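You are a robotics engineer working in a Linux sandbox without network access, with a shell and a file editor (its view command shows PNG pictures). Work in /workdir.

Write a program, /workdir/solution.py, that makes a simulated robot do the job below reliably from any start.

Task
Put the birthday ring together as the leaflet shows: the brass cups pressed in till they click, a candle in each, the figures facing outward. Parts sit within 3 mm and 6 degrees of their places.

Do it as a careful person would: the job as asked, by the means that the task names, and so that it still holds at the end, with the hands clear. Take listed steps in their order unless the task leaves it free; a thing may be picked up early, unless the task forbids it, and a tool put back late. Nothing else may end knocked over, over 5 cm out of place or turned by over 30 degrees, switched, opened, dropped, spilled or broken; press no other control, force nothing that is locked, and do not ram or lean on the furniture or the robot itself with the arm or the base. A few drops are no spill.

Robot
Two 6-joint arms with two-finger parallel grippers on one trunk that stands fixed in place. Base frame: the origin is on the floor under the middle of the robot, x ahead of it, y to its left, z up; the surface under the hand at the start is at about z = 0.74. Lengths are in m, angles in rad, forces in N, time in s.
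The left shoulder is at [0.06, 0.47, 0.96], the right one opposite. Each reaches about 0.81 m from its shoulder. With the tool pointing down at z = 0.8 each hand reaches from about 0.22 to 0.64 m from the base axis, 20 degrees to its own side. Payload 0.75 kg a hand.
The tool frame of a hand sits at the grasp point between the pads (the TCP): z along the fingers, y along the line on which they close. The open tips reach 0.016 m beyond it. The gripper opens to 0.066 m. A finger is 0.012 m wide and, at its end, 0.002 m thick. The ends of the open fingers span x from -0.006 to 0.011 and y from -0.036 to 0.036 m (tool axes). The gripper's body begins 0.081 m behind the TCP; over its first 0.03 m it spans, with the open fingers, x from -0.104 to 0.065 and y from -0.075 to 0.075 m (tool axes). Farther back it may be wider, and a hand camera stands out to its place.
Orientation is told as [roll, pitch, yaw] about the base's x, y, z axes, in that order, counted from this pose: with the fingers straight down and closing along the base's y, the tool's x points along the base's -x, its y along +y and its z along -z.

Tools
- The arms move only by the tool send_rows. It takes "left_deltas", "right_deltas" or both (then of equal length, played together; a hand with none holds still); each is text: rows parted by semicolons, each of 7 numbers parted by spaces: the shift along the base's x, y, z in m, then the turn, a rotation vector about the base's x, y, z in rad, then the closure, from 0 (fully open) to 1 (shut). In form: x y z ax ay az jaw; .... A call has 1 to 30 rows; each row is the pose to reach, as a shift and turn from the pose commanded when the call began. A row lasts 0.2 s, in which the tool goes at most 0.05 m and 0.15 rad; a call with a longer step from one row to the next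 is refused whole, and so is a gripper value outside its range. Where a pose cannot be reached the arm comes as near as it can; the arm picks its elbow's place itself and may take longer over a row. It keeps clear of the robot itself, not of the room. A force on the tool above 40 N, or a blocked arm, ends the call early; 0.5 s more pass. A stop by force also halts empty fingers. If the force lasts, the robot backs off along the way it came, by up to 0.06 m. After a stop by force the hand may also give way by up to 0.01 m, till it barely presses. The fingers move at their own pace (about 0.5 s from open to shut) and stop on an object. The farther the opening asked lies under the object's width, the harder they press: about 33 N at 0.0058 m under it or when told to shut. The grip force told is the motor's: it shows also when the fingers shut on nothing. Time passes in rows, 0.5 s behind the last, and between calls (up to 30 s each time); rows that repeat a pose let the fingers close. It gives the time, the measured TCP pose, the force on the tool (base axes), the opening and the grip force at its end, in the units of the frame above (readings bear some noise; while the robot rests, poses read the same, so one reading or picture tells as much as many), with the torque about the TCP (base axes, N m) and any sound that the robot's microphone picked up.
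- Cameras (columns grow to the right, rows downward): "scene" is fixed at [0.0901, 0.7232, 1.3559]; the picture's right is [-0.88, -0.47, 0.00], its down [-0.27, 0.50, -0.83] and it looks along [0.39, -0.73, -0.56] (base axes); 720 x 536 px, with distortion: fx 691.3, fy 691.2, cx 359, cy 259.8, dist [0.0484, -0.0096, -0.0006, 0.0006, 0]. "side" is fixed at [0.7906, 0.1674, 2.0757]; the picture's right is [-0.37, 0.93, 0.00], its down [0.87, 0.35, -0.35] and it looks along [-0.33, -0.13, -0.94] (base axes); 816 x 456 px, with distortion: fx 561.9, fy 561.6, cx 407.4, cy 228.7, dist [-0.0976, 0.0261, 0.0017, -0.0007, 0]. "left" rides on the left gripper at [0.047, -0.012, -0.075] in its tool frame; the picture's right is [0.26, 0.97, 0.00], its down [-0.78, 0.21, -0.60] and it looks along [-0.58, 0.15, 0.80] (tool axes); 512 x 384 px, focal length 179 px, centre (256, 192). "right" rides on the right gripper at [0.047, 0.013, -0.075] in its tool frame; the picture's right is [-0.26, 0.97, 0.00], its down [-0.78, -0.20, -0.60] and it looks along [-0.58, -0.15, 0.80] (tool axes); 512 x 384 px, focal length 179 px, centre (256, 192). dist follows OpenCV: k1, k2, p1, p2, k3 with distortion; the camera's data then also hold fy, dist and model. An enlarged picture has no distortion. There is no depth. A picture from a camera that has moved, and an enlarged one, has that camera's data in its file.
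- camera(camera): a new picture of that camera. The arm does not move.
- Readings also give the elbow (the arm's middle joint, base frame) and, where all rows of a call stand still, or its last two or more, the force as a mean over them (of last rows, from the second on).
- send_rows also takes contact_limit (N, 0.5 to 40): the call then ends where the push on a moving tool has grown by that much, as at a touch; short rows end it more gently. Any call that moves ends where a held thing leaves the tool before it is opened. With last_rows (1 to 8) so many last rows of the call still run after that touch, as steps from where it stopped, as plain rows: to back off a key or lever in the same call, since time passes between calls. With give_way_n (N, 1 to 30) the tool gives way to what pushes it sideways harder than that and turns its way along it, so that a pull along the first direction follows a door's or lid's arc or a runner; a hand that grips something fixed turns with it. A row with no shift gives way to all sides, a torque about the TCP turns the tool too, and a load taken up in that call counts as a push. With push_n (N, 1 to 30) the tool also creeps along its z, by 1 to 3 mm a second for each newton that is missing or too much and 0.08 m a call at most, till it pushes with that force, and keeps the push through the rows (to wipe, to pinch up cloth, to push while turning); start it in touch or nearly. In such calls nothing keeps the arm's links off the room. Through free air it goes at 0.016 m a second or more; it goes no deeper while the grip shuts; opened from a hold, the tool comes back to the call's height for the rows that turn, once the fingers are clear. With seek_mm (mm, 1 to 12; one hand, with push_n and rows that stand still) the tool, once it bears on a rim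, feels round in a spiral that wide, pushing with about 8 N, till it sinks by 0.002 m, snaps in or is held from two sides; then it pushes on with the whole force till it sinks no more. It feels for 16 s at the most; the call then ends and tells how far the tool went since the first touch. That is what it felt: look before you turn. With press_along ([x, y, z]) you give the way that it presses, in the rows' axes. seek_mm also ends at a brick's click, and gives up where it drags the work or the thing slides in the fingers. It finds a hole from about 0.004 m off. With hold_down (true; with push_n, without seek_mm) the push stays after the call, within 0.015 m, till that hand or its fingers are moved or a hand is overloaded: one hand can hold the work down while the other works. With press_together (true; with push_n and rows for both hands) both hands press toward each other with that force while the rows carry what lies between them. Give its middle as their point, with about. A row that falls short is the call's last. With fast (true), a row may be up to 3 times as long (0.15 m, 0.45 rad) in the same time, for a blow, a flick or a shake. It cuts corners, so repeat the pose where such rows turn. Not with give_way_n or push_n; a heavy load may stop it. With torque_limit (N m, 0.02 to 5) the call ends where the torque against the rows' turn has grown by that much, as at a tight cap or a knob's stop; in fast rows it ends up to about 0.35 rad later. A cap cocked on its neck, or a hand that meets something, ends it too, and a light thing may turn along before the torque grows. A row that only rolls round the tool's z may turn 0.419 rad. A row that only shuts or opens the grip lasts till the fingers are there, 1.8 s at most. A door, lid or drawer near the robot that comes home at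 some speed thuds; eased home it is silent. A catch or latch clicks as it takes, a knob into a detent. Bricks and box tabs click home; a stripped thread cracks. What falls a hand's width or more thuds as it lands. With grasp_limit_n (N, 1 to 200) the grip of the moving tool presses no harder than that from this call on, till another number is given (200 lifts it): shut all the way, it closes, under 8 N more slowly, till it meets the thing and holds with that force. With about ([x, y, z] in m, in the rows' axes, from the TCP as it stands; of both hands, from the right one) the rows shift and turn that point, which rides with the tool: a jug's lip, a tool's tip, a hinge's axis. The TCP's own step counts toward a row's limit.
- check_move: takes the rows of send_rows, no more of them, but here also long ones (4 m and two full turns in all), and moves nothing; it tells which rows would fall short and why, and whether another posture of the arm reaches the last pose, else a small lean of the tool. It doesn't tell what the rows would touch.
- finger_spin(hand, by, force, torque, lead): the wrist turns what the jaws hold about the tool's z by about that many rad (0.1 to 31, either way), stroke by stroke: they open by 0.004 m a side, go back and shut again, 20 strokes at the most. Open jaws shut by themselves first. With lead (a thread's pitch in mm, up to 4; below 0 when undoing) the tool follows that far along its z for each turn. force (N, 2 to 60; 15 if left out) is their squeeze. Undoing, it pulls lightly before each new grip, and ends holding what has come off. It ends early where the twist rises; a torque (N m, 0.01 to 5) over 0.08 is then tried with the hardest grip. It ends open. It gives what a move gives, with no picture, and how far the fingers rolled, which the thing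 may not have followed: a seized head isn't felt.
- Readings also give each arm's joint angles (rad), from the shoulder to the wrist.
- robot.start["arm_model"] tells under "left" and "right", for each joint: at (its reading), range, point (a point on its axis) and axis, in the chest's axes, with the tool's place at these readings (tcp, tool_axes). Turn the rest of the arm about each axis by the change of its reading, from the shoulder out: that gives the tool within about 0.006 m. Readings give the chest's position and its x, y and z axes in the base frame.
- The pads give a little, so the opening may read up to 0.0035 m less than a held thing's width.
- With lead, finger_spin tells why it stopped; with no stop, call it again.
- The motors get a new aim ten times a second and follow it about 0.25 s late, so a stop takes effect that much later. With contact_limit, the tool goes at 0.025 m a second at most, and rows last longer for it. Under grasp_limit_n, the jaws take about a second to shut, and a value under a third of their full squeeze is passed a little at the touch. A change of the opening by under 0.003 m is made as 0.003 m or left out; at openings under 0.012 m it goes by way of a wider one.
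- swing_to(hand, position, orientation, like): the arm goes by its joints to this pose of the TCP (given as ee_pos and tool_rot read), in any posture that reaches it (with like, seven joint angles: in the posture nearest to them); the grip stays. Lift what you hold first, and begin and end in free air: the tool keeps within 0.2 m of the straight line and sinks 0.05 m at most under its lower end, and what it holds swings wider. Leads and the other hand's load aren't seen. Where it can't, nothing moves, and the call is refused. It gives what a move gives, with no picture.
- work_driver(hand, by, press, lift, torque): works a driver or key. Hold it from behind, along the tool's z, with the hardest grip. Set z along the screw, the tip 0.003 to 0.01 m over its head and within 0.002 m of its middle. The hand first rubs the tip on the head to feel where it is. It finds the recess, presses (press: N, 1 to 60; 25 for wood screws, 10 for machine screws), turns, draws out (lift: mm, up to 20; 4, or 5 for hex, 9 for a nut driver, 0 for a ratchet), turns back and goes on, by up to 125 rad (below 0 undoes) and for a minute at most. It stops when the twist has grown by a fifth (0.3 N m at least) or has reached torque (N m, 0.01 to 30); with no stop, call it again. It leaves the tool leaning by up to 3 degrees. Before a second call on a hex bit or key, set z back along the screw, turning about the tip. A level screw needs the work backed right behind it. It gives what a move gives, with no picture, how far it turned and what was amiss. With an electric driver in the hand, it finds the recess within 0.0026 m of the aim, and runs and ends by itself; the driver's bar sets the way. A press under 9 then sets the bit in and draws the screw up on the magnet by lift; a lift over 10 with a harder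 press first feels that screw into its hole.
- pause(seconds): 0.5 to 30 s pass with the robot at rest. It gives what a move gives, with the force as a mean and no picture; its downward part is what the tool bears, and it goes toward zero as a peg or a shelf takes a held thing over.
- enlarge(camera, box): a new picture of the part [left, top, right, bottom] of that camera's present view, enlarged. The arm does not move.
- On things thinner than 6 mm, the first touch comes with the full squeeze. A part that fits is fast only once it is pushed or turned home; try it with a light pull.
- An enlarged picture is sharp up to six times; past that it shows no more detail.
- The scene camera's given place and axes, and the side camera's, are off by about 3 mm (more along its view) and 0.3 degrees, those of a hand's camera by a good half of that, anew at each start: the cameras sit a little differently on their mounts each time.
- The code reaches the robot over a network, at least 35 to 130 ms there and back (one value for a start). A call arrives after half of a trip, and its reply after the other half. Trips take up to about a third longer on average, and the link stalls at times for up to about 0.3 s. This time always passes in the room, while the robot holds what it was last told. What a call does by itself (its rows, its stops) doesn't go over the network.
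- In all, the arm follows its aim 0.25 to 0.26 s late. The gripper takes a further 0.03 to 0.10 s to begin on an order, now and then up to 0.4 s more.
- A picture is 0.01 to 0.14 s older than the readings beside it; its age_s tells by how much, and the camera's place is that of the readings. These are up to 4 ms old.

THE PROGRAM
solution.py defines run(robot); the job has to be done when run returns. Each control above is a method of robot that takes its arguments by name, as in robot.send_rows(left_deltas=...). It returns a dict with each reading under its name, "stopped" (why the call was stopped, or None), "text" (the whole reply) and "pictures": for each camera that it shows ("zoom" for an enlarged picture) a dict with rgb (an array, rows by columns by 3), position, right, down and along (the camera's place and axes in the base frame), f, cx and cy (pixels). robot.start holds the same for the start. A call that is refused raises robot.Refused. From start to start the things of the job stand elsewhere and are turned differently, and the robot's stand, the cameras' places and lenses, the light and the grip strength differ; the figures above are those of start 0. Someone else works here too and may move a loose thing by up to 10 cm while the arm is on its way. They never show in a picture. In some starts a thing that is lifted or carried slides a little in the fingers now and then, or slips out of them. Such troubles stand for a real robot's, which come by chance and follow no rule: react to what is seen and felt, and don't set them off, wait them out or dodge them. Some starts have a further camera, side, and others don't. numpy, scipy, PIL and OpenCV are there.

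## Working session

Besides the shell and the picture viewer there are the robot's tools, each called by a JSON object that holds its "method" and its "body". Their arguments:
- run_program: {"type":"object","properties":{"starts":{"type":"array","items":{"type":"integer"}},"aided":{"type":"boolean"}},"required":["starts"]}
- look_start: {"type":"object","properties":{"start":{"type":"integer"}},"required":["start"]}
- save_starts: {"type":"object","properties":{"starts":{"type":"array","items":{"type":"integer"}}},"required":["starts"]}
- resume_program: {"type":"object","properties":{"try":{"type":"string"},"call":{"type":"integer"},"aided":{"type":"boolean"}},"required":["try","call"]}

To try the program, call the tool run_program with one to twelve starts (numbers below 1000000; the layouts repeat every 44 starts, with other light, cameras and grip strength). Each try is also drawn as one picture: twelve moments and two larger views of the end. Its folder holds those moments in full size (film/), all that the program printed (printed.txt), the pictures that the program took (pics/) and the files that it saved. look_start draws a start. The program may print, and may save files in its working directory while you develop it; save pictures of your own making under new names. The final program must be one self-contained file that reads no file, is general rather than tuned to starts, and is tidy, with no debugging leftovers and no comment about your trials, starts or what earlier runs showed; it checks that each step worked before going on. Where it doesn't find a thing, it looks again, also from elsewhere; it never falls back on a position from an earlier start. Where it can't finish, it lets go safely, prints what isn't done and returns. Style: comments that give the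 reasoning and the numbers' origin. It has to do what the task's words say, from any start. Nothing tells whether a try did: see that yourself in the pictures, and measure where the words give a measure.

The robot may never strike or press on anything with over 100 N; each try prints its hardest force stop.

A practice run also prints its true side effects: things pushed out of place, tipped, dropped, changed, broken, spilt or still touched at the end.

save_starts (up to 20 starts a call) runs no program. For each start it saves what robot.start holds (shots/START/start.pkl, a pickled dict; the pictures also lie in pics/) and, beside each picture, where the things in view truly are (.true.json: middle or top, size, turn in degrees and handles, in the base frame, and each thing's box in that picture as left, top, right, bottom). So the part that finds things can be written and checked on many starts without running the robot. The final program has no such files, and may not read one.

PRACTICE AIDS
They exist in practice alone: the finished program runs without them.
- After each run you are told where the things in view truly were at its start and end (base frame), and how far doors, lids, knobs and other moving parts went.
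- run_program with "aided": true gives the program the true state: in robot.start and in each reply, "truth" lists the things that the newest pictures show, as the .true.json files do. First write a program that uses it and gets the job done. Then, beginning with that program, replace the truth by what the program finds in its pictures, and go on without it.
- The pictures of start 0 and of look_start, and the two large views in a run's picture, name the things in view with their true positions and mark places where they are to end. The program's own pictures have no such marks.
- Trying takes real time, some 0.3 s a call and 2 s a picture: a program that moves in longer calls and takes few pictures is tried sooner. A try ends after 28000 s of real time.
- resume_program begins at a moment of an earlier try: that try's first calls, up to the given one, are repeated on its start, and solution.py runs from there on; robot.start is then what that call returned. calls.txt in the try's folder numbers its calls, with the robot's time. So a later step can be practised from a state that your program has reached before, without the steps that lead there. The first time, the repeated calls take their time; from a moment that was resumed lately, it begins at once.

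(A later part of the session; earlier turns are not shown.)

```bash
cd /workdir; cat src/j_errand.py
```

```text
from i_plan import *


# ---------------------------------------------------------------- picking and placing

TIPS = np.array([(x, 0, 16) for x in (-1, 7.3)]) * MM    # the ends of the fingers' last edge
# The chamfers take a part from 2 mm off. After three misses at the middle, it is tried round it.
TRIES = np.vstack([np.zeros((3, 2)), arc(0, 0, 1.5, 0, 576, 5)]) * MM
OVER_RING = UP * (RING_HEIGHT + 15 * MM)


def lowest_tip(tool):
    return TIPS[apply(tool, TIPS)[:, 2].argmin()]


class Errand:
    """One pick and place. While the part is gripped, held is its pose in the tool frame."""

    def __init__(self, world, thing, move):
        self.world, self.thing, self.kind, self.move = world, thing, thing.kind, move
        self.arm, self.grip = move.arm, move.grip
        self.held = self.origin = None

    def over(self, tool, T):
        """A tool pose raised till the fingertips are 15 mm over the part at T."""
        top = outline_of(self.kind, T)[:, 2].max()
        return shifted(tool, UP * (top + 15 * MM - apply(tool, TIPS)[:, 2].min()))

    def holds(self):
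        # The pads give, so the opening reads up to 3.5 mm under the part's width.
        return self.held is not None and -4.5 * MM < self.arm.width - self.grip.width < 3 * MM

    def check(self, moved=True):
        """Make sure that a move ran to its end with the part still in the fingers."""
        if self.held is not None:
            self.thing.put(self.arm.T @ self.held)
            if not self.holds():
                raise Missing(self.thing, "slipped out of the fingers")
        if not moved:
            raise Trouble(f"the {self.arm.name} arm was stopped: {self.arm.stop}")

    def approach(self):
        """Look at the part from close above; False if the move has to be planned again."""
        arm, thing, planned = self.arm, self.thing, self.move.start
        self.world.use(arm)
        thing.T, arm.jaw = planned, 1 - self.grip.opening / OPEN
        self.world.travel(arm, self.over(planned @ self.grip.T, planned))
        self.origin, = self.world.measure(arm.close_view(outline_of(self.kind, planned)), [thing], 5 * MM)
        off = difference(thing.T, planned)
        return norm(off[:2]) < 4 * MM and norm(off[3:]) < 8 * DEG

    def pick(self):
        arm, thing, tool = self.arm, self.thing, self.origin @ self.grip.T
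        self.check(arm.glide(tool, 0.008))
        for _ in range(5):
            # Sideways the fingers centre the part; along their width and length they do not.
            if norm(((arm.T[:3, 3] - tool[:3, 3]) @ tool[:3, :3]) * [1, 0.7, 1]) > 2.2 * MM:
                step = arm.joints(tool) - arm.q
                self.check(arm.nudge(step * (np.abs(step) > [0.001, 0.001, 0.002, 0.01, 0.008, 0.02])))
        if norm(arm.T[:3, 3] - tool[:3, 3]) > 5 * MM:
            raise Missing(thing, "cannot be reached by the fingers")
        pinch = apply(inverse(arm.T) @ tool, PINCH)
        arm.set_jaw(0)
        self.held = shifted(inverse(self.grip.T), (pinch - PINCH) * [1, 0, 1])
        self.check()
        self.check(arm.lift(0.03))
        self.see_held(arm.close_view(outline_of(self.kind, thing.T)))

    def see_held(self, view):
        """Fit the held part; between the pads it can slide and swivel, but hardly move across them."""
        tool = view.tool

        def fitted(T, x=0.0, z=0.0, swivel=0.0, twist=0.7 * DEG):
            pinch = apply(tool, PINCH)
            T = pose(turn(tool[:3, 1] * swivel), pinch + tool[:3, :3] @ [x, 0, z]) @ shifted(T, -pinch)
            prior = spread([2 * MM, 0.4 * MM, 1.3 * MM], [twist, 3 * DEG, twist], tool[:3, :3])
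            # That holds at the pinch, and is carried over to the part's origin.
            lever = np.eye(6)
            lever[:3, 3:] = cross(np.eye(3), pinch - T[:3, 3]).T
            body = Body(self.kind, T, lever.T @ prior @ lever)
            fit([view], [body], None, (), narrowing(3 * MM * view.f / 0.1))
            return body

        body = fitted(tool @ self.held)
        for _ in range(3):
            # A part that has slid by more than 3 mm is found only from a start that is nearer to it.
            # Most parts then score about 0.5, but a cup's circles still fit when it has swivelled.
            if body.score > (0.94 if self.kind == "cup" else 0.68):
                break
            starts = itertools.product((0, -4 * MM, 4 * MM), (0, 4 * MM), (0, -8 * DEG, 8 * DEG))
            best = max((fitted(body.T, *start, 1.5 * DEG) for start in starts), key=lambda body: body.score)
            if best.score < body.score + 0.05 or best.matched <= body.matched:
                break
            body = best
        if body.score < FITS:
            raise Trouble(f"the {self.thing} cannot be made out in the fingers")
        self.held = inverse(tool) @ body.T

    def carry(self, T):
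        try:
            self.world.travel(self.arm, T @ inverse(self.held), self.thing, self.held)
        finally:
            self.check()

    def hover(self, T):
        """Bring the held part to a pose, and see how it lies in the fingers there."""
        self.carry(T)
        self.see_held(self.arm.close_view(outline_of(self.kind, self.thing.T)))

    def bring_to(self, T):
        """The tool's pose that puts the held part at T, or at the nearest pose that looks the same."""
        now = self.arm.T @ self.held
        if self.kind in ("cup", "candle") and T[2, 2] > 0.9:
            T = pose(aligning(now[:3, 2], T[:3, 2]) @ now[:3, :3], T[:3, 3])
        else:
            T = min(twins(self.kind, T), key=lambda twin: norm(difference(twin, now)[3:]))
        return T @ inverse(self.held)

    def height_over(self, T):
        return (self.arm.T @ self.held)[2, 3] - T[2, 3]

    def sinks_into(self, seat):
        """Go down till something bears the part, and tell whether it has then come to its seat."""
        self.check(self.arm.sink(self.height_over(seat) + 4 * MM))
        return self.height_over(seat) < 4.5 * MM

    def let_go(self, base=None):
        """Open the fingers and rise clear of the part."""
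        arm = self.arm
        arm.relax()
        self.thing.put(arm.T @ self.held, base)
        self.held = None
        arm.set_jaw(self.grip.opening)
        self.check(arm.lift(self.over(arm.T, self.thing.T)[2, 3] - arm.T[2, 3]))

    def put_down(self, T):
        arm, thing = self.arm, self.thing
        self.hover(shifted(T, UP * 15 * MM))
        self.check(arm.glide(shifted(T, UP * 3 * MM) @ inverse(self.held), 0.004))
        if not self.sinks_into(T):
            raise Trouble(f"something lies under the {thing}")
        self.let_go()
        thing.T = shifted(T, (thing.T[:3, 3] - T[:3, 3]) * [1, 1, 0])
        self.world.measure(arm.close_view(outline_of(self.kind, thing.T)), [thing])

    def insert(self, locate, point, span=0.0):
        """Lower the part into its seat, which locate looks for, with the given point of it first."""
        arm, depth = self.arm, DEPTH[self.kind]
        for offset in TRIES:
            seat = locate()
            entry = shifted(seat, np.r_[offset, depth - 1 * MM])
            self.check(arm.dip(self.bring_to(entry), apply(self.held, point), span))
            if self.sinks_into(seat):
                return
            # The part stands on the rim of its seat. That tells its height, and so its distance
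            # along the line of sight, which is what a picture tells least well.
            sight = unit(apply(arm.T @ self.held, point) - (arm.T @ arm.eye)[:3, 3])
            lower = 0.6 * np.clip(self.height_over(seat) - depth + 1 * MM, -3 * MM, 3 * MM)
            self.held = shifted(self.held, sight @ arm.T[:3, :3] * lower / max(-sight[2], 0.6))
            self.check(arm.lift(max(depth + 12 * MM - self.height_over(seat), 5 * MM)))
        raise Trouble(f"the {self.thing} does not go in")

    def see_past(self, quarter, points, hover):
        """Where a quarter is, seen from near a hovering pose of the held part, but so that neither
        it nor the hand hides these points of the quarter's own frame."""
        arm, tool, points = self.arm, hover @ inverse(self.held), apply(quarter.T, points)
        whole = HandView(arm, arm.frame)
        cover = cv2.dilate(whole.hidden | whole.draw(SOLIDS[self.kind], arm.T @ self.held), np.ones((7, 7)))
        room = self.world.room(self.thing)
        load = np.vstack([hand_points(arm, arm.width), apply(self.held, part_points(self.kind))])

        def worth(T):
            pixels = whole.project(apply(arm.T @ inverse(T), points))
            shown = np.mean(whole.inside(pixels, 10) & ~whole.lookup(cover, pixels))
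            # The flatter the line of sight, the more an error in height shows as one in place.
            sight = (T @ arm.eye)[:3, 3] - points.mean(0)
            slant = max(norm(sight[:2]) / sight[2] - max(0.5, np.tan(lean_of(T @ pose(DOWN))) + 0.3), 0)
            return min(shown, 0.85) - slant - norm(T[:3, 3] - tool[:3, 3]) / 0.2

        steps = np.array([-110, -80, -60, -40, -25, -12, 0, 12, 25, 40, 60, 80, 110]) * MM
        poses = sorted((shifted(tool, (x, y, z)) for x in steps for y in steps for z in (0, 0.02, 0.04)), key=worth)
        best = next((T for T in poses[::-1] if arm.reaches(T) and room.clearance(apply(T, load)) >= 8 * MM
                     and arm.joints(T)[2] > min(arm.joints(tool)[2], EASY_ELBOW) - 0.02), tool)
        self.carry(best @ self.held)
        return self.world.measure(arm.close_view(points, 0.025), [quarter], held=(self.thing, self.held))[0]

    def plug(self, quarter, seat):
        """Set a cup, candle or figure into a quarter, in whose frame seat is its pose."""
        depth = DEPTH[self.kind]
        mouth = apply(seat, np.insert(arc(0, 0, CUP_RIM, 0, 360, 24), 2, depth, axis=1))
        raised = UP * (depth + 12 * MM)

        def locate():
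            T = self.see_past(quarter, mouth, shifted(self.move.end, raised)) @ seat
            self.hover(self.bring_to(shifted(T, raised)) @ self.held)
            return T

        self.insert(locate, np.zeros(3))
        self.let_go(quarter)

    def see_end(self, quarter, end):
        """Where a quarter is, seen by its knob or its socket."""
        rim = SOLIDS[self.kind][0].rings[-1]
        return self.see_past(quarter, rim[norm(rim - end) < 0.055], shifted(self.move.end, OVER_RING))

    def join(self, before):
        """Lower a quarter's knob into the socket before it."""
        def locate():
            seat = self.see_end(before, SOCKET) @ NEXT_QUARTER
            self.hover(shifted(seat, OVER_RING))
            return seat

        self.insert(locate, KNOB, 0.04)
        self.let_go()
        self.thing.T = before.T @ NEXT_QUARTER

    def close_ring(self, before, after):
        """Lower the last quarter into both joints. The play of the others leaves its gap up to 4 mm
        off. So it goes in tilted, knob first, which draws the quarter before it along till its own
        socket, 9 mm higher, is over the knob after it."""
        arm = self.arm
        for offset in TRIES:
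            seat = self.see_end(before, SOCKET) @ NEXT_QUARTER
            first, second = apply(seat, KNOB), apply(self.see_end(after, KNOB), KNOB)
            level = aligning(unit(apply(seat, SOCKET) - first), unit(second - first)) @ seat[:3, :3]
            tilted = level @ rot_y(4.5 * DEG)
            self.hover(pose(tilted, first - tilted @ KNOB + OVER_RING))
            for end, place in ((KNOB, first), (SOCKET, second)):
                entry = pose(tilted, place - tilted @ end + np.r_[offset, RING_HEIGHT - 3 * MM])
                self.check(arm.dip(self.bring_to(entry), apply(self.held, end), 0.06))
            seat = pose(level, second - level @ SOCKET)
            self.check(arm.glide(self.bring_to(shifted(seat, UP * 8 * MM))))
            if self.sinks_into(seat):
                self.let_go()
                self.thing.T = seat
                return
            self.check(arm.lift(OVER_RING[2] - self.height_over(seat)))
        raise Trouble(f"the {self.thing} does not go in")

    def give_up(self):
        """After trouble: put back what is still held, and get the hand clear."""
        arm = self.arm
        if self.holds():
            self.carry(shifted(self.origin, UP * 0.03))
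            with contextlib.suppress(Trouble):
                self.see_held(arm.close_view(outline_of(self.kind, self.thing.T)))
            if self.kind == "candle" and self.origin[2, 2] > 0.9:
                self.insert(lambda: self.origin, np.zeros(3))      # into the hole in its rack
            else:
                self.check(arm.dip(self.bring_to(shifted(self.origin, UP * 15 * MM)), self.held[:3, 3]))
                self.sinks_into(self.origin)
            self.let_go()
            self.thing.T = self.origin
        else:
            self.held = None
            arm.set_jaw(max(self.grip.opening, arm.width))
            arm.lift(0.04)

    def abandon(self):
        """Set down what is held wherever the hand is."""
        if self.holds():
            self.arm.sink(outline_of(self.kind, self.arm.T @ self.held)[:, 2].min() - TABLE + 4 * MM)
        self.held = None
        self.give_up()
```

```bash
cd /workdir; cat src/k_job.py; cat tools/t_grip.py
```

```text
from j_errand import *


# ---------------------------------------------------------------- the job

PATIENCE = 30                      # for one place: each move counts one, and three if it fails
SETBACKS = 25                      # after so many in all, more trying is likelier to do harm than good


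class Place:
    """A place in the ring: the part that goes there, and its seat in the frame of the quarter that
    holds it. A place can be filled only after the one that it needs."""

    def __init__(self, kind, quarter=None, seat=None, needs=None):
        self.kind, self.quarter, self.seat, self.needs = kind, quarter, seat, needs or quarter
        self.thing, self.effort = None, 0

    def __str__(self):
        if self.kind in QUARTERS:
            return f"the {self.kind} quarter"
        return f"a {self.kind} in the {self.quarter.kind} quarter"

    @property
    def filled(self):
        return self.thing is not None and self.thing.seated

    @property
    def done(self):
        return self.filled and (self.kind != "cup" or self.thing.clicked)

    def misfit(self, T, under):
        """How far a part at T is shifted and turned from its seat, with the quarter at under."""
        foot = pose(None, KNOB * (self.kind in QUARTERS))
        off = difference(T @ foot, under @ self.seat @ foot)
        yaw = {"cup": 0, "candle": 0, "flower": wrap(2 * off[5]) / 2, "heart": wrap(2 * off[5]) / 2}
        return norm(off[:3]), max(lean_of(T), abs(yaw.get(self.kind, off[5])))


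def leaflet_places():
    """All places, in the order of the leaflet's steps."""
    quarters = [Place("blue")]
    for kind in QUARTERS[1:]:
        quarters.append(Place(kind, quarters[-1], NEXT_QUARTER))
    holes = [Place(kind, quarter, seat_in(hole, kind)) for quarter in quarters
             for hole, kind in enumerate(LEAFLET[quarter.kind])]
    cups = [hole for hole in holes if hole.kind == "cup"]
    candles = [Place("candle", cup.quarter, shifted(cup.seat, UP * (CUP_HEIGHT - DEPTH["candle"])), cup)
               for cup in cups]
    return quarters + cups + candles + [hole for kind in FIGURES for hole in holes if hole.kind == kind]


class Job:
    """Does whichever of the leaflet's steps comes first among those that are not done."""

    def __init__(self, robot):
        self.world, self.places = World(robot), leaflet_places()
        self.site = self.errand = None
        self.force = 20.0          # what the last cup took
        self.setbacks = 0

    def undone(self):
        return [place for place in self.places if not place.done]

    @property
    def ring(self):
        """The pose of the ring's centre: where its first quarter lies, or else as planned."""
        blue = self.places[0]
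        return blue.thing.T @ pose(None, (0, -RING_RADIUS, 0)) if blue.filled else self.site

    def goal(self, place):
        if place.quarter is None:
            return quarter_places(self.ring)[0]
        return (place.quarter.thing.T if place.quarter.filled else self.goal(place.quarter)) @ place.seat

    def set_aside(self, thing):
        goal = next(self.goal(place) for place in self.places if place.kind == thing.kind and not place.filled)
        move = plan_move(self.world, thing, goal, keep_out=[*self.ring[:2, 3], 0.115, TABLE])
        if move is None:
            return False
        errand = self.errand = Errand(self.world, thing, move)
        if errand.approach():
            errand.pick()
            errand.put_down(move.end)
        return True

    def unblock(self, thing, goal):
        """Move the loose part away that keeps the hands from a thing or from its goal."""
        world = self.world
        others = [other for other in world.things if not other.seated and other is not thing and other.kind != "candle"]
        for T in (thing.T, goal):
            others.sort(key=lambda other: norm(other.T[:2, 3] - T[:2, 3]))
            if np.isinf(Stand(world, thing.kind, T, world.room(thing)).costs.min()):
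                for count in range(1, 4):
                    if np.isfinite(Stand(world, thing.kind, T, world.room(thing, *others[:count])).costs.min()):
                        if any(self.set_aside(other) for other in others[:count][::-1]):
                            return
        raise Stuck(f"no hand can bring the {thing} to its place")

    def step(self, place):
        """One pick and place toward filling a place."""
        world = self.world
        if place.filled:
            return self.press(place)
        if place.kind in QUARTERS and any(self.set_aside(thing) for thing in in_the_way(world, self.ring)):
            return
        goal = self.goal(place)
        loose = sorted((thing for thing in world.of_kind(place.kind) if not thing.seated),
                       key=lambda thing: norm(thing.T[:2, 3] - goal[:2, 3]))
        if not loose:
            raise Stuck(f"no {place.kind} is to be seen")
        if place.kind == "five":
            world.read_five(loose[0])
        # A part that is in its place already, as one that has dropped into it, is left there.
        off = difference(loose[0].T, goal) * [1, 1, 1, 0, 0, 0.05 * (place.kind in QUARTERS)]
        if norm(off) < 10 * MM and self.accept(place, loose[0]):
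            return
        for thing in loose:
            move = plan_move(world, thing, goal)
            if move is not None:
                break
        else:
            return self.unblock(loose[0], goal)
        errand = self.errand = Errand(world, thing, move)
        if not errand.approach():
            return
        errand.pick()
        errand.arm.clicked = False
        if not move.final or place.quarter is None:
            errand.put_down(move.end)
        elif place.kind == QUARTERS[-1]:
            errand.close_ring(place.quarter.thing, self.places[0].thing)
        elif place.kind in QUARTERS:
            errand.join(place.quarter.thing)
        else:
            errand.plug(place.quarter.thing, place.seat)
        thing.clicked = errand.arm.clicked
        if move.final and not self.accept(place, thing):
            raise Missing(thing, "does not sit right")

    def sits(self, place, thing, view):
        """Whether a picture shows a part in its seat. The joints and holes have half a millimetre
        of play, so a part that is not in lies far off; 4.5 mm covers the picture's error in depth."""
        try:
            under, T = self.world.measure(view, [place.quarter.thing, thing], 3 * MM)
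        except Missing:
            return False
        shift, angle = place.misfit(T, under)
        return shift < (3 if place.kind in QUARTERS else 4.5) * MM and (angle < 4.5 * DEG or place.kind == "cup")

    def accept(self, place, thing):
        """Count a place as filled if a close picture shows the part in it."""
        if place.quarter is not None:
            foot = apply(thing.T, KNOB * (place.kind in QUARTERS))
            outline = outline_of(thing.kind, thing.T)
            if place.kind in QUARTERS:
                outline = outline[norm(outline - foot) < 0.05]
            if not any(self.sits(place, thing, view) for view in self.world.close_looks(foot + UP * 0.02, outline)):
                return False
            if place.kind not in QUARTERS:
                thing.put(self.goal(place), place.quarter.thing)
        place.thing, thing.seated = thing, True
        return True

    def press(self, place):
        """Press a cup home by its rim with both fingertips, harder each time till it clicks."""
        world, cup = self.world, place.thing
        for room in (pressing_room(world.room(cup)), world.room(cup)):
            stand = pressing_stand(world, cup.T, room)
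            if np.isfinite(stand.costs.min()):
                break
        else:
            return self.unblock(cup, cup.T)
        move = Move(world, stand, stand, True)
        arm, tool = move.arm, move.start @ move.grip.T
        tip = lowest_tip(tool)
        world.use(arm)
        arm.jaw = 1 - 18 * MM / OPEN

        def on_rim(T, height):
            return shifted(tool, apply(T, UP * (CUP_HEIGHT + height)) - apply(tool, tip))

        for force in np.arange(self.force, 46, 6):
            world.travel(arm, on_rim(cup.T, 0.018))
            T, = world.measure(arm.close_view(outline_of("cup", cup.T), 0.03), [cup.base])
            arm.clicked = False
            if arm.dip(on_rim(T @ place.seat, 2 * MM), tip):
                arm.press(tip, force)
            arm.lift(0.018)
            if arm.clicked:
                cup.clicked, self.force = True, force
                return
        place.effort += PATIENCE // 3
        raise Trouble("a cup does not click home")

    def look_over(self):
        """See that nothing has come loose; each part has to show in its seat from one side at least.
        Cups that have clicked are fast."""
        doubtful = [place for place in self.places[1:] if place.filled and place.kind != "cup"]
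        for view in self.world.look_round(self.ring[:2, 3]) if doubtful else ():
            doubtful = [place for place in doubtful if not self.sits(place, place.thing, view)]
            if not doubtful:
                return
        if doubtful:
            raise Missing(doubtful[0].thing, "is not to be seen in its place")

    def review(self):
        """After a search: which of the quarters still lie joined, and on a site that will do.
        Once they carry something, they are not taken up again."""
        ring = self.world.ring
        if any(place.filled for place in self.places[4:]):
            return
        for place in self.places[1:4]:
            if place.filled:
                shift, _ = place.misfit(place.thing.T, place.quarter.thing.T)
                place.thing.seated = place.quarter.filled and shift < APART * 0.75
        if ring and len(self.world.ring) == 1:
            ring[0].seated = norm(difference(self.ring, self.site) * [1, 1, 0, 0, 0, 0.1]) < APART

    def recover(self, trouble):
        """Get the hand clear, and look for what is not where it was thought to be."""
        troubles = [trouble]
        for _ in range(3):
            try:
                if self.errand:
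                    self.errand.give_up()
                self.errand = None
                for thing in {trouble.thing for trouble in troubles if isinstance(trouble, Missing)}:
                    if thing in self.world.things:
                        self.world.find_again(thing)
                if any(isinstance(trouble, Stuck) for trouble in troubles):
                    self.world.survey()
                return self.review()
            except Trouble as again:
                troubles.append(again)
        raise troubles[-1]

    def attempt(self, action, *arguments):
        """Whether an action went through; if not, all is made ready for another go."""
        self.errand = None
        try:
            action(*arguments)
            return True
        except Trouble as trouble:
            print(f"Looking again, since {trouble}.")
            self.recover(trouble)
        self.setbacks += 1
        if self.setbacks == SETBACKS:
            raise Trouble("too much has gone wrong")
        return False

    def next_place(self):
        return next((place for place in self.undone() if place.effort < PATIENCE
                     and (place.needs is None or place.needs.filled)), None)

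    def prepare(self):
        self.world.begin()
        for _ in range(2):
            self.site = plan_ring(self.world)
            if self.site is not None:
                return
            self.world.survey()
        raise Trouble("there is no room for the ring")

    def build(self):
        for _ in range(3):
            while place := self.next_place():
                place.effort += 1 if self.attempt(self.step, place) else 3
            if self.attempt(self.look_over):
                return
        raise Trouble("the ring does not pass the last look")

    def withdraw(self):
        if self.errand and self.errand.held is not None:
            self.errand.abandon()
        with contextlib.suppress(Trouble):
            self.world.use(None)


def run(robot):
    job = Job(robot)
    try:
        job.prepare()
        job.build()
    except (Trouble, robot.Refused) as trouble:
        print(f"Giving up, since {trouble}.")
    job.withdraw()
    for place in job.undone():
        print(f"Not done: {place}{', which has not clicked' * place.filled}.")
from t_survey import *
from g_room import *
class TB: columns=np.zeros((0,4)); leaflet=None
base=fixed_room(TB)
class R: start=pickle.load(open(f'/workdir/shots/0/start.pkl','rb'))
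A=[Arm(R,h) for h in('right','left')]
print(len(hand_points(A[0],.04)))
t=time.time()
for s in range(44):
    P=truth_bodies(things(s)); out=[]
    for i,(k,T) in enumerate(P):
        room=Room(np.vstack([columns(*p) for j,p in enumerate(P) if j!=i]),base)
        c=np.array([grip_costs(a,k,T,room)[0]+[g.cost for g in GRIPS[k]] for a in A])
        if c.min()>4: out.append((k,T[:2,3].round(3).tolist(),round(yaw_of(T)/DEG),round(c.min(),1)))
    if out: print(s,out)
print(time.time()-t)
```

```bash
cd /workdir; cat src/h_world.py
```

```text
from g_room import *


# ---------------------------------------------------------------- what the robot knows

# Where the right hand looks in a survey (the left one mirrors it): the point on the table, and the
# tool's yaw, lean and direction of lean in degrees. The postures differ in every joint, which the
# calibration needs, and they show each part of the table from several sides.
SURVEY = [(0.27, -0.22, 0, 0, 0), (0.45, -0.30, -90, 0, 0), (0.47, -0.20, 20, 10, 30),
          (0.66, -0.32, 0, 25, 0), (0.48, -0.14, 90, 10, 0), (0.50, 0.14, 150, 35, 60),
          (0.30, 0.10, 30, 25, 80), (0.42, 0.02, -60, 20, 70), (0.74, -0.05, 10, 50, 20)]
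PARK = (0.29, -0.45, 1.08)         # in front of the arm's own shoulder, over everything
# How far the calibrated camera may still lie from its true pose.
CAMERA_SPREAD = spread([1.5 * MM, 1.5 * MM, 2 * MM], 0.3 * DEG)


# The share of a part's outline that has to fit. Parts that are there score 0.7 to 1 in a close
# picture, and a bare spot or a part that lies some millimetres off scores under 0.5.
FITS = 0.55
APART = 20 * MM                    # quarters that are seen this far from their joint have left it


class Missing(Trouble):
    """A part is not where it was thought to be."""

    def __init__(self, thing, text="is not where it was"):
        super().__init__(f"the {thing} {text}")
        self.thing = thing


class Stuck(Trouble):
    """There is no way on with what is known of the table."""


class Thing:
    """One of the ring's parts. In a quarter's hole, it goes along with that quarter, its base."""

    def __init__(self, kind, T):
        self.kind, self.local, self.base = kind, T, None
        self.seated = self.clicked = False

    def __str__(self):
        return self.kind + " quarter" * (self.kind in QUARTERS)

    @property
    def T(self):
        return self.local if self.base is None else self.base.T @ self.local

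    @T.setter
    def T(self, T):
        self.local = T if self.base is None else inverse(self.base.T) @ T

    def put(self, T, base=None):
        self.base, self.T = base, T

    def body(self, shift, offset):
        """A body to fit, which starts at an offset and may lie about shift from there."""
        # What is seen of a quarter may leave its place along its arc open; joined, it rarely turns.
        T, yaw = shifted(self.T, offset), shift / 0.2 if self.seated and self.kind in QUARTERS else 5 * DEG
        if self.base is None:
            return resting_body(self.kind, T, shift, yaw)
        return Body(self.kind, T, spread(shift, [3 * DEG, 3 * DEG, yaw]), DEPTH[self.kind] + 0.5 * MM)


def outline_of(kind, T):
    return apply(T, corners(kind))


def narrowing(reach):
    """Search distances in pixels for a fit that may start this far off."""
    return [r for r in (reach, reach / 2, reach / 4) if r > 4] + [4, 3]


class World:
    """The arms and what they have seen, with moves that keep clear of all of it."""

    def __init__(self, robot):
        self.arms = [Arm(robot, name) for name in ("right", "left")]
        self.things, self.working = [], None
        self.table = self.fixed = None
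        self.tours = 0

    def of_kind(self, *kinds):
        return [thing for thing in self.things if thing.kind in kinds]

    @property
    def ring(self):
        return [quarter for quarter in self.of_kind(*QUARTERS) if quarter.seated]

    def known(self, *without):
        return [(thing.kind, thing.T) for thing in self.things if thing not in without]

    def room(self, *without):
        return Room(np.vstack([columns(*part) for part in self.known(*without)]), self.fixed)

    def parking(self, arm):
        return pose(DOWN, np.array(PARK) * [1, arm.side, 1])

    def tour(self):
        """Pictures of the whole table from 0.29 m above it; each tour turns the cameras anew."""
        self.use(None)
        spin = rot_z((0, 45, -45)[self.tours % 3] * DEG)
        self.tours += 1
        views = []
        for arm in self.arms:
            arm.jaw = 0.0
            for x, y, yaw, lean, toward in SURVEY:
                R = tool_axes(yaw * DEG * arm.side, lean * DEG, toward * DEG * arm.side)
                place = np.array([x, y * arm.side, TABLE]) + R[:, 2] * 0.29 / R[2, 2] - R[:, 0] * 0.025
                arm.follow(evenly(arm.q, np.clip(arm.joints(pose(R @ spin, place)), LOWEST, HIGHEST)))
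                views.append(arm.wide_view())
            arm.follow(evenly(arm.q, arm.joints(self.parking(arm))))
        return views

    def begin(self):
        """Calibrate the arms on the quarters, and find everything."""
        for arm in self.arms:
            arm.swing(arm.joints(self.parking(arm)))
        for _ in range(3):
            views = self.tour()
            if calibrate(self.arms, views):
                return self.survey(views)
        raise Trouble("the four quarters were not all found")

    def survey(self, views=()):
        """Find the ring and all loose parts afresh, and map what else stands on the table."""
        views = list(views) or self.tour()
        for looks_left in (1, 0):
            self.things = [thing for thing in self.things if thing.seated]
            self.spot_ring(views)
            for kind in QUARTERS + FIGURES + ("cup", "candle"):
                if wanted := COUNTS[kind] - len(self.of_kind(kind)):
                    self.things += [Thing(kind, T) for T in self.sought(views, kind, AREA, 0.4)[:wanted]]
            if len(self.things) == sum(COUNTS.values()) or not looks_left:
                break
            views += self.tour()
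        self.table = Table(views, self.known())
        self.fixed = fixed_room(self.table)

    def sought(self, views, kind, area, least, *lost):
        """The poses at which some views show parts of a kind that are not known, the likeliest first.

        Other brass things look much like a cup on its side. So a part counts as less likely where
        it does not stand upright, or where something foreign stood before.
        """
        def belief(body):
            upright = body.T[2, 2] > 0.9
            foreign = self.table and not self.table.room_at(body.T[:2, 3]) and not (upright and kind == "candle")
            return body.score * body.colour_score * (1 if upright else 0.6) * (0.5 if foreign else 1)

        known = self.known(*lost)
        taken, poses = [T for other, T in known if other == kind], []
        for body in sorted(find(views, kind, area, known, bool(self.ring)), key=belief, reverse=True):
            middle = CORES[kind].mean(0)
            if body.score > least and belief(body) > 0.27 and all(
                    norm(apply(T, middle) - apply(body.T, middle)) > 15 * MM for T in taken + poses):
                poses.append(body.T)
        return poses

    def spot(self, thing, views, area):
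        """Note where some views show a loose part, if they show it."""
        found = self.sought(views, thing.kind, area, FITS, thing)
        if found:
            thing.put(found[0])
        return bool(found)

    def spot_ring(self, views, area=AREA):
        """Note where some views show the joined quarters, if they do. From afar one of them may be
        fitted a centimetre along its arc, so all move as the middlemost does, unless they lie apart."""
        ring = self.ring
        seen = {quarter: T for quarter in ring for T in self.sought(views, quarter.kind, area, FITS, *ring)[:1]}
        if not seen:
            return False
        moves = [T @ inverse(quarter.T) for quarter, T in seen.items()]
        places = np.array([quarter.T[:3, 3] for quarter in ring])
        move = min(moves, key=lambda a: sum(norm(apply(a, places) - apply(b, places)).sum() for b in moves))
        for quarter in ring:
            quarter.T = move @ quarter.T
            if norm(seen.get(quarter, quarter.T)[:2, 3] - quarter.T[:2, 3]) > APART:
                quarter.T = seen[quarter]
        return len(seen) >= min(len(ring), 3)

    def viewpoints(self, point, aside, distance):
        """Clear poses from which a camera sees a point at this distance, by an angle aside from
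        the fingers' direction: the arm, the pose and the direction of sight for each."""
        room, found = self.room(), []
        for arm in self.arms:
            hand, away = hand_points(arm, OPEN), point - arm.shoulder
            sight = unit(np.array([-np.sin(aside), -arm.eye[1, 3] / 0.1, np.cos(aside)]))
            for yaw in np.arange(0, 360, 30) * DEG:
                for lean in np.array([0, 20, 40]) * DEG:
                    R = tool_axes(yaw, lean, np.arctan2(away[1], away[0]))
                    T = pose(R, point - R @ (sight * distance + arm.eye[:3, 3]))
                    points = apply(T, hand)
                    if (arm.reaches(T, 0.05) and points[:, 2].min() > TABLE + 0.03
                            and room.clearance(points) >= MARGINS[-1]):
                        found.append((arm, T, R @ sight))
        return found

    def go_and_look(self, arm, T):
        self.use(arm)
        arm.jaw = 0.0
        self.travel(arm, T)

    def look_from(self, point, distance):
        """Bring a camera to this distance from a point, each time from as different a side as can
        be, six times at the most. Yields the arm."""
        options, sights = self.viewpoints(point, 14 * DEG, distance), []

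        def worth(option):
            arm, T, sight = option
            effort = 0.04 * norm(arm.joints(T) - arm.q) + 0.1 * (arm is not self.working)
            return (norm(sight - sights).min() if sights else -0.5 * norm(sight + UP)) - effort

        for _ in range(min(len(options), 6)):
            arm, T, sight = max(options, key=worth)
            sights.append(sight)
            self.go_and_look(arm, T)
            yield arm

    def look_round(self, centre):
        return (arm.wide_view() for arm in self.look_from(np.r_[centre[:2], TABLE], 0.27))

    def close_looks(self, point, outline):
        """Close pictures of a point: from where the hand is, if it is near, and from two more sides."""
        if self.working and norm(self.working.T[:3, 3] - point) < 0.1:
            yield self.working.close_view(outline, 0.025)
        for _, arm in zip(range(2), self.look_from(point, 0.18)):
            yield arm.close_view(outline, 0.025)

    def find_again(self, thing):
        """Search for a part round where it was last, and then everywhere. If it is one of the
        joined quarters, the others will have moved with it."""
        joined = thing.seated = thing in self.ring
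        centre, views = np.mean([part.T[:2, 3] for part in (self.ring if joined else [thing])], 0), []
        area = (np.maximum(centre - 0.2, AREA[0]), np.minimum(centre + 0.2, AREA[1]))
        for view in self.look_round(centre):
            views.append(view)
            if len(views) % 3 == 0 and (self.spot_ring(views, area) if joined else self.spot(thing, views, area)):
                return
        self.survey()

    def read_five(self, five):
        """Tell the five's front from its back, which only a picture of its face can."""
        middle = apply(five.T, [0, 0, 40 * MM])
        options = self.viewpoints(middle, 40 * DEG, 0.19) + self.viewpoints(middle, 20 * DEG, 0.17)
        options.sort(key=lambda option: -abs(option[2] @ five.T[:3, 1]) - 0.1 * (option[0] is self.working))
        lead = 0
        for arm, T, _ in options[:12:3]:
            self.go_and_look(arm, T)
            view = arm.close_view(outline_of("five", five.T))
            ways = [resting_body("five", five.T @ pose(rot_z(angle)), 3 * MM, 5 * DEG) for angle in (0, np.pi)]
            for body in ways:
                fit([view], [body], None, self.known(five), narrowing(5 * MM * view.f / 0.18))
            if max(body.score for body in ways) > FITS:
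                lead += ways[0].matched - ways[1].matched
            if abs(lead) > 0.12 * ways[0].count:
                five.T = five.T @ pose(rot_z(np.pi * (lead < 0)))
                return
        raise Missing(five, "cannot be read")

    def use(self, arm):
        """Only one arm is over the table at a time."""
        if self.working not in (None, arm):
            self.travel(self.working, self.parking(self.working))
        self.working = arm
        if arm is not None:
            # The robot may have reset the arm's aim unasked, and rows would carry that error along.
            arm.swing(arm.aim)

    def route(self, arm, goal, held, grip):
        """Up, across and down to a pose, as low as leaves room: what slips out should not fall far."""
        room, start = self.room(held), arm.T
        points = hand_points(arm, max(arm.width, OPEN * (1 - arm.jaw)))
        if held is not None:
            points = np.vstack([points, apply(grip, part_points(held.kind))])
        for rise in (0, 0.01, 0.02, 0.035, 0.05, 0.07, 0.09, 0.12, 0.16, 0.22):
            level = min(start[2, 3], goal[2, 3]) + rise
            up, down = ([arm.joints(T)] + arm.upward(T, level - T[2, 3]) * int(level > T[2, 3])
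                        for T in (start, goal))
            across = evenly(up[-1], down[-1])
            checked = np.linspace(up[-1], down[-1], 3 * len(across) + 1)
            swept = apply(np.array([arm.tool(q) for q in checked]), points)
            if swept[..., 2].min() > TABLE + 10 * MM and room.clearance(swept).min() >= 12 * MM:
                break
        return up[1:] + across + down[-2::-1]

    def travel(self, arm, goal, held=None, grip=None):
        for _ in range(4):
            if arm.follow(self.route(arm, goal, held, grip)):
                return
            # Only with the elbow stretched can its friction alone have stopped the move.
            if arm.q[2] > EASY_ELBOW or "force" not in arm.stop:
                break
        raise Stuck(f"the {arm.name} arm was stopped on its way: {arm.stop}")

    def measure(self, view, things, slack=4 * MM, held=None):
        """Fit things to a picture and note where they are. The poses returned are those at which
        the arm, going by its own calibration, will meet them; its errors so drop out."""
        arm = view.arm
        cups = [cup for cup in self.of_kind("cup") if cup.seated and cup.base is things[0] and cup not in things]
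        others = self.known(*things, *cups, held and held[0]) + ([(held[0].kind, arm.T @ held[1])] if held else [])
        # A fit finds a small part from 4 mm off, so where it fails it starts anew from all round.
        starts = [(np.zeros(3), slack), (np.zeros(3), 2.5 * slack)]
        starts += [(np.r_[offset, 0] * MM, slack) for radius, count in ((5, 7), (10, 13))
                   for offset in arc(0, 0, radius, 0, 360, count)[1:]]
        results = []
        for offset, shift in starts:
            bodies = [thing.body(shift, offset) for thing in things]
            bodies[0].cups = [cup.local for cup in cups]
            fit([view], bodies, CAMERA_SPREAD, others, narrowing(shift * view.f / view.depth(things[0].T[:3, 3])))
            results.append((min(bodies, key=lambda body: body.score), bodies, arm.tool(view.q) @ inverse(view.tool)))
            view.place()
            if results[-1][0].score > FITS + 0.15 or not results[-1][0].count:
                break
        worst, bodies, own = max(results, key=lambda result: result[0].score)
        if worst.score < FITS:
            raise Missing(things[bodies.index(worst)])
        if things[0] in self.ring:
            # Joined quarters move together.
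            shift = bodies[0].T[:3, 3] - things[0].T[:3, 3]
            for quarter in self.ring:
                quarter.T = shifted(quarter.T, shift)
        for thing, body in zip(things, bodies):
            thing.T = body.T
        return [own @ body.T for body in bodies]
```

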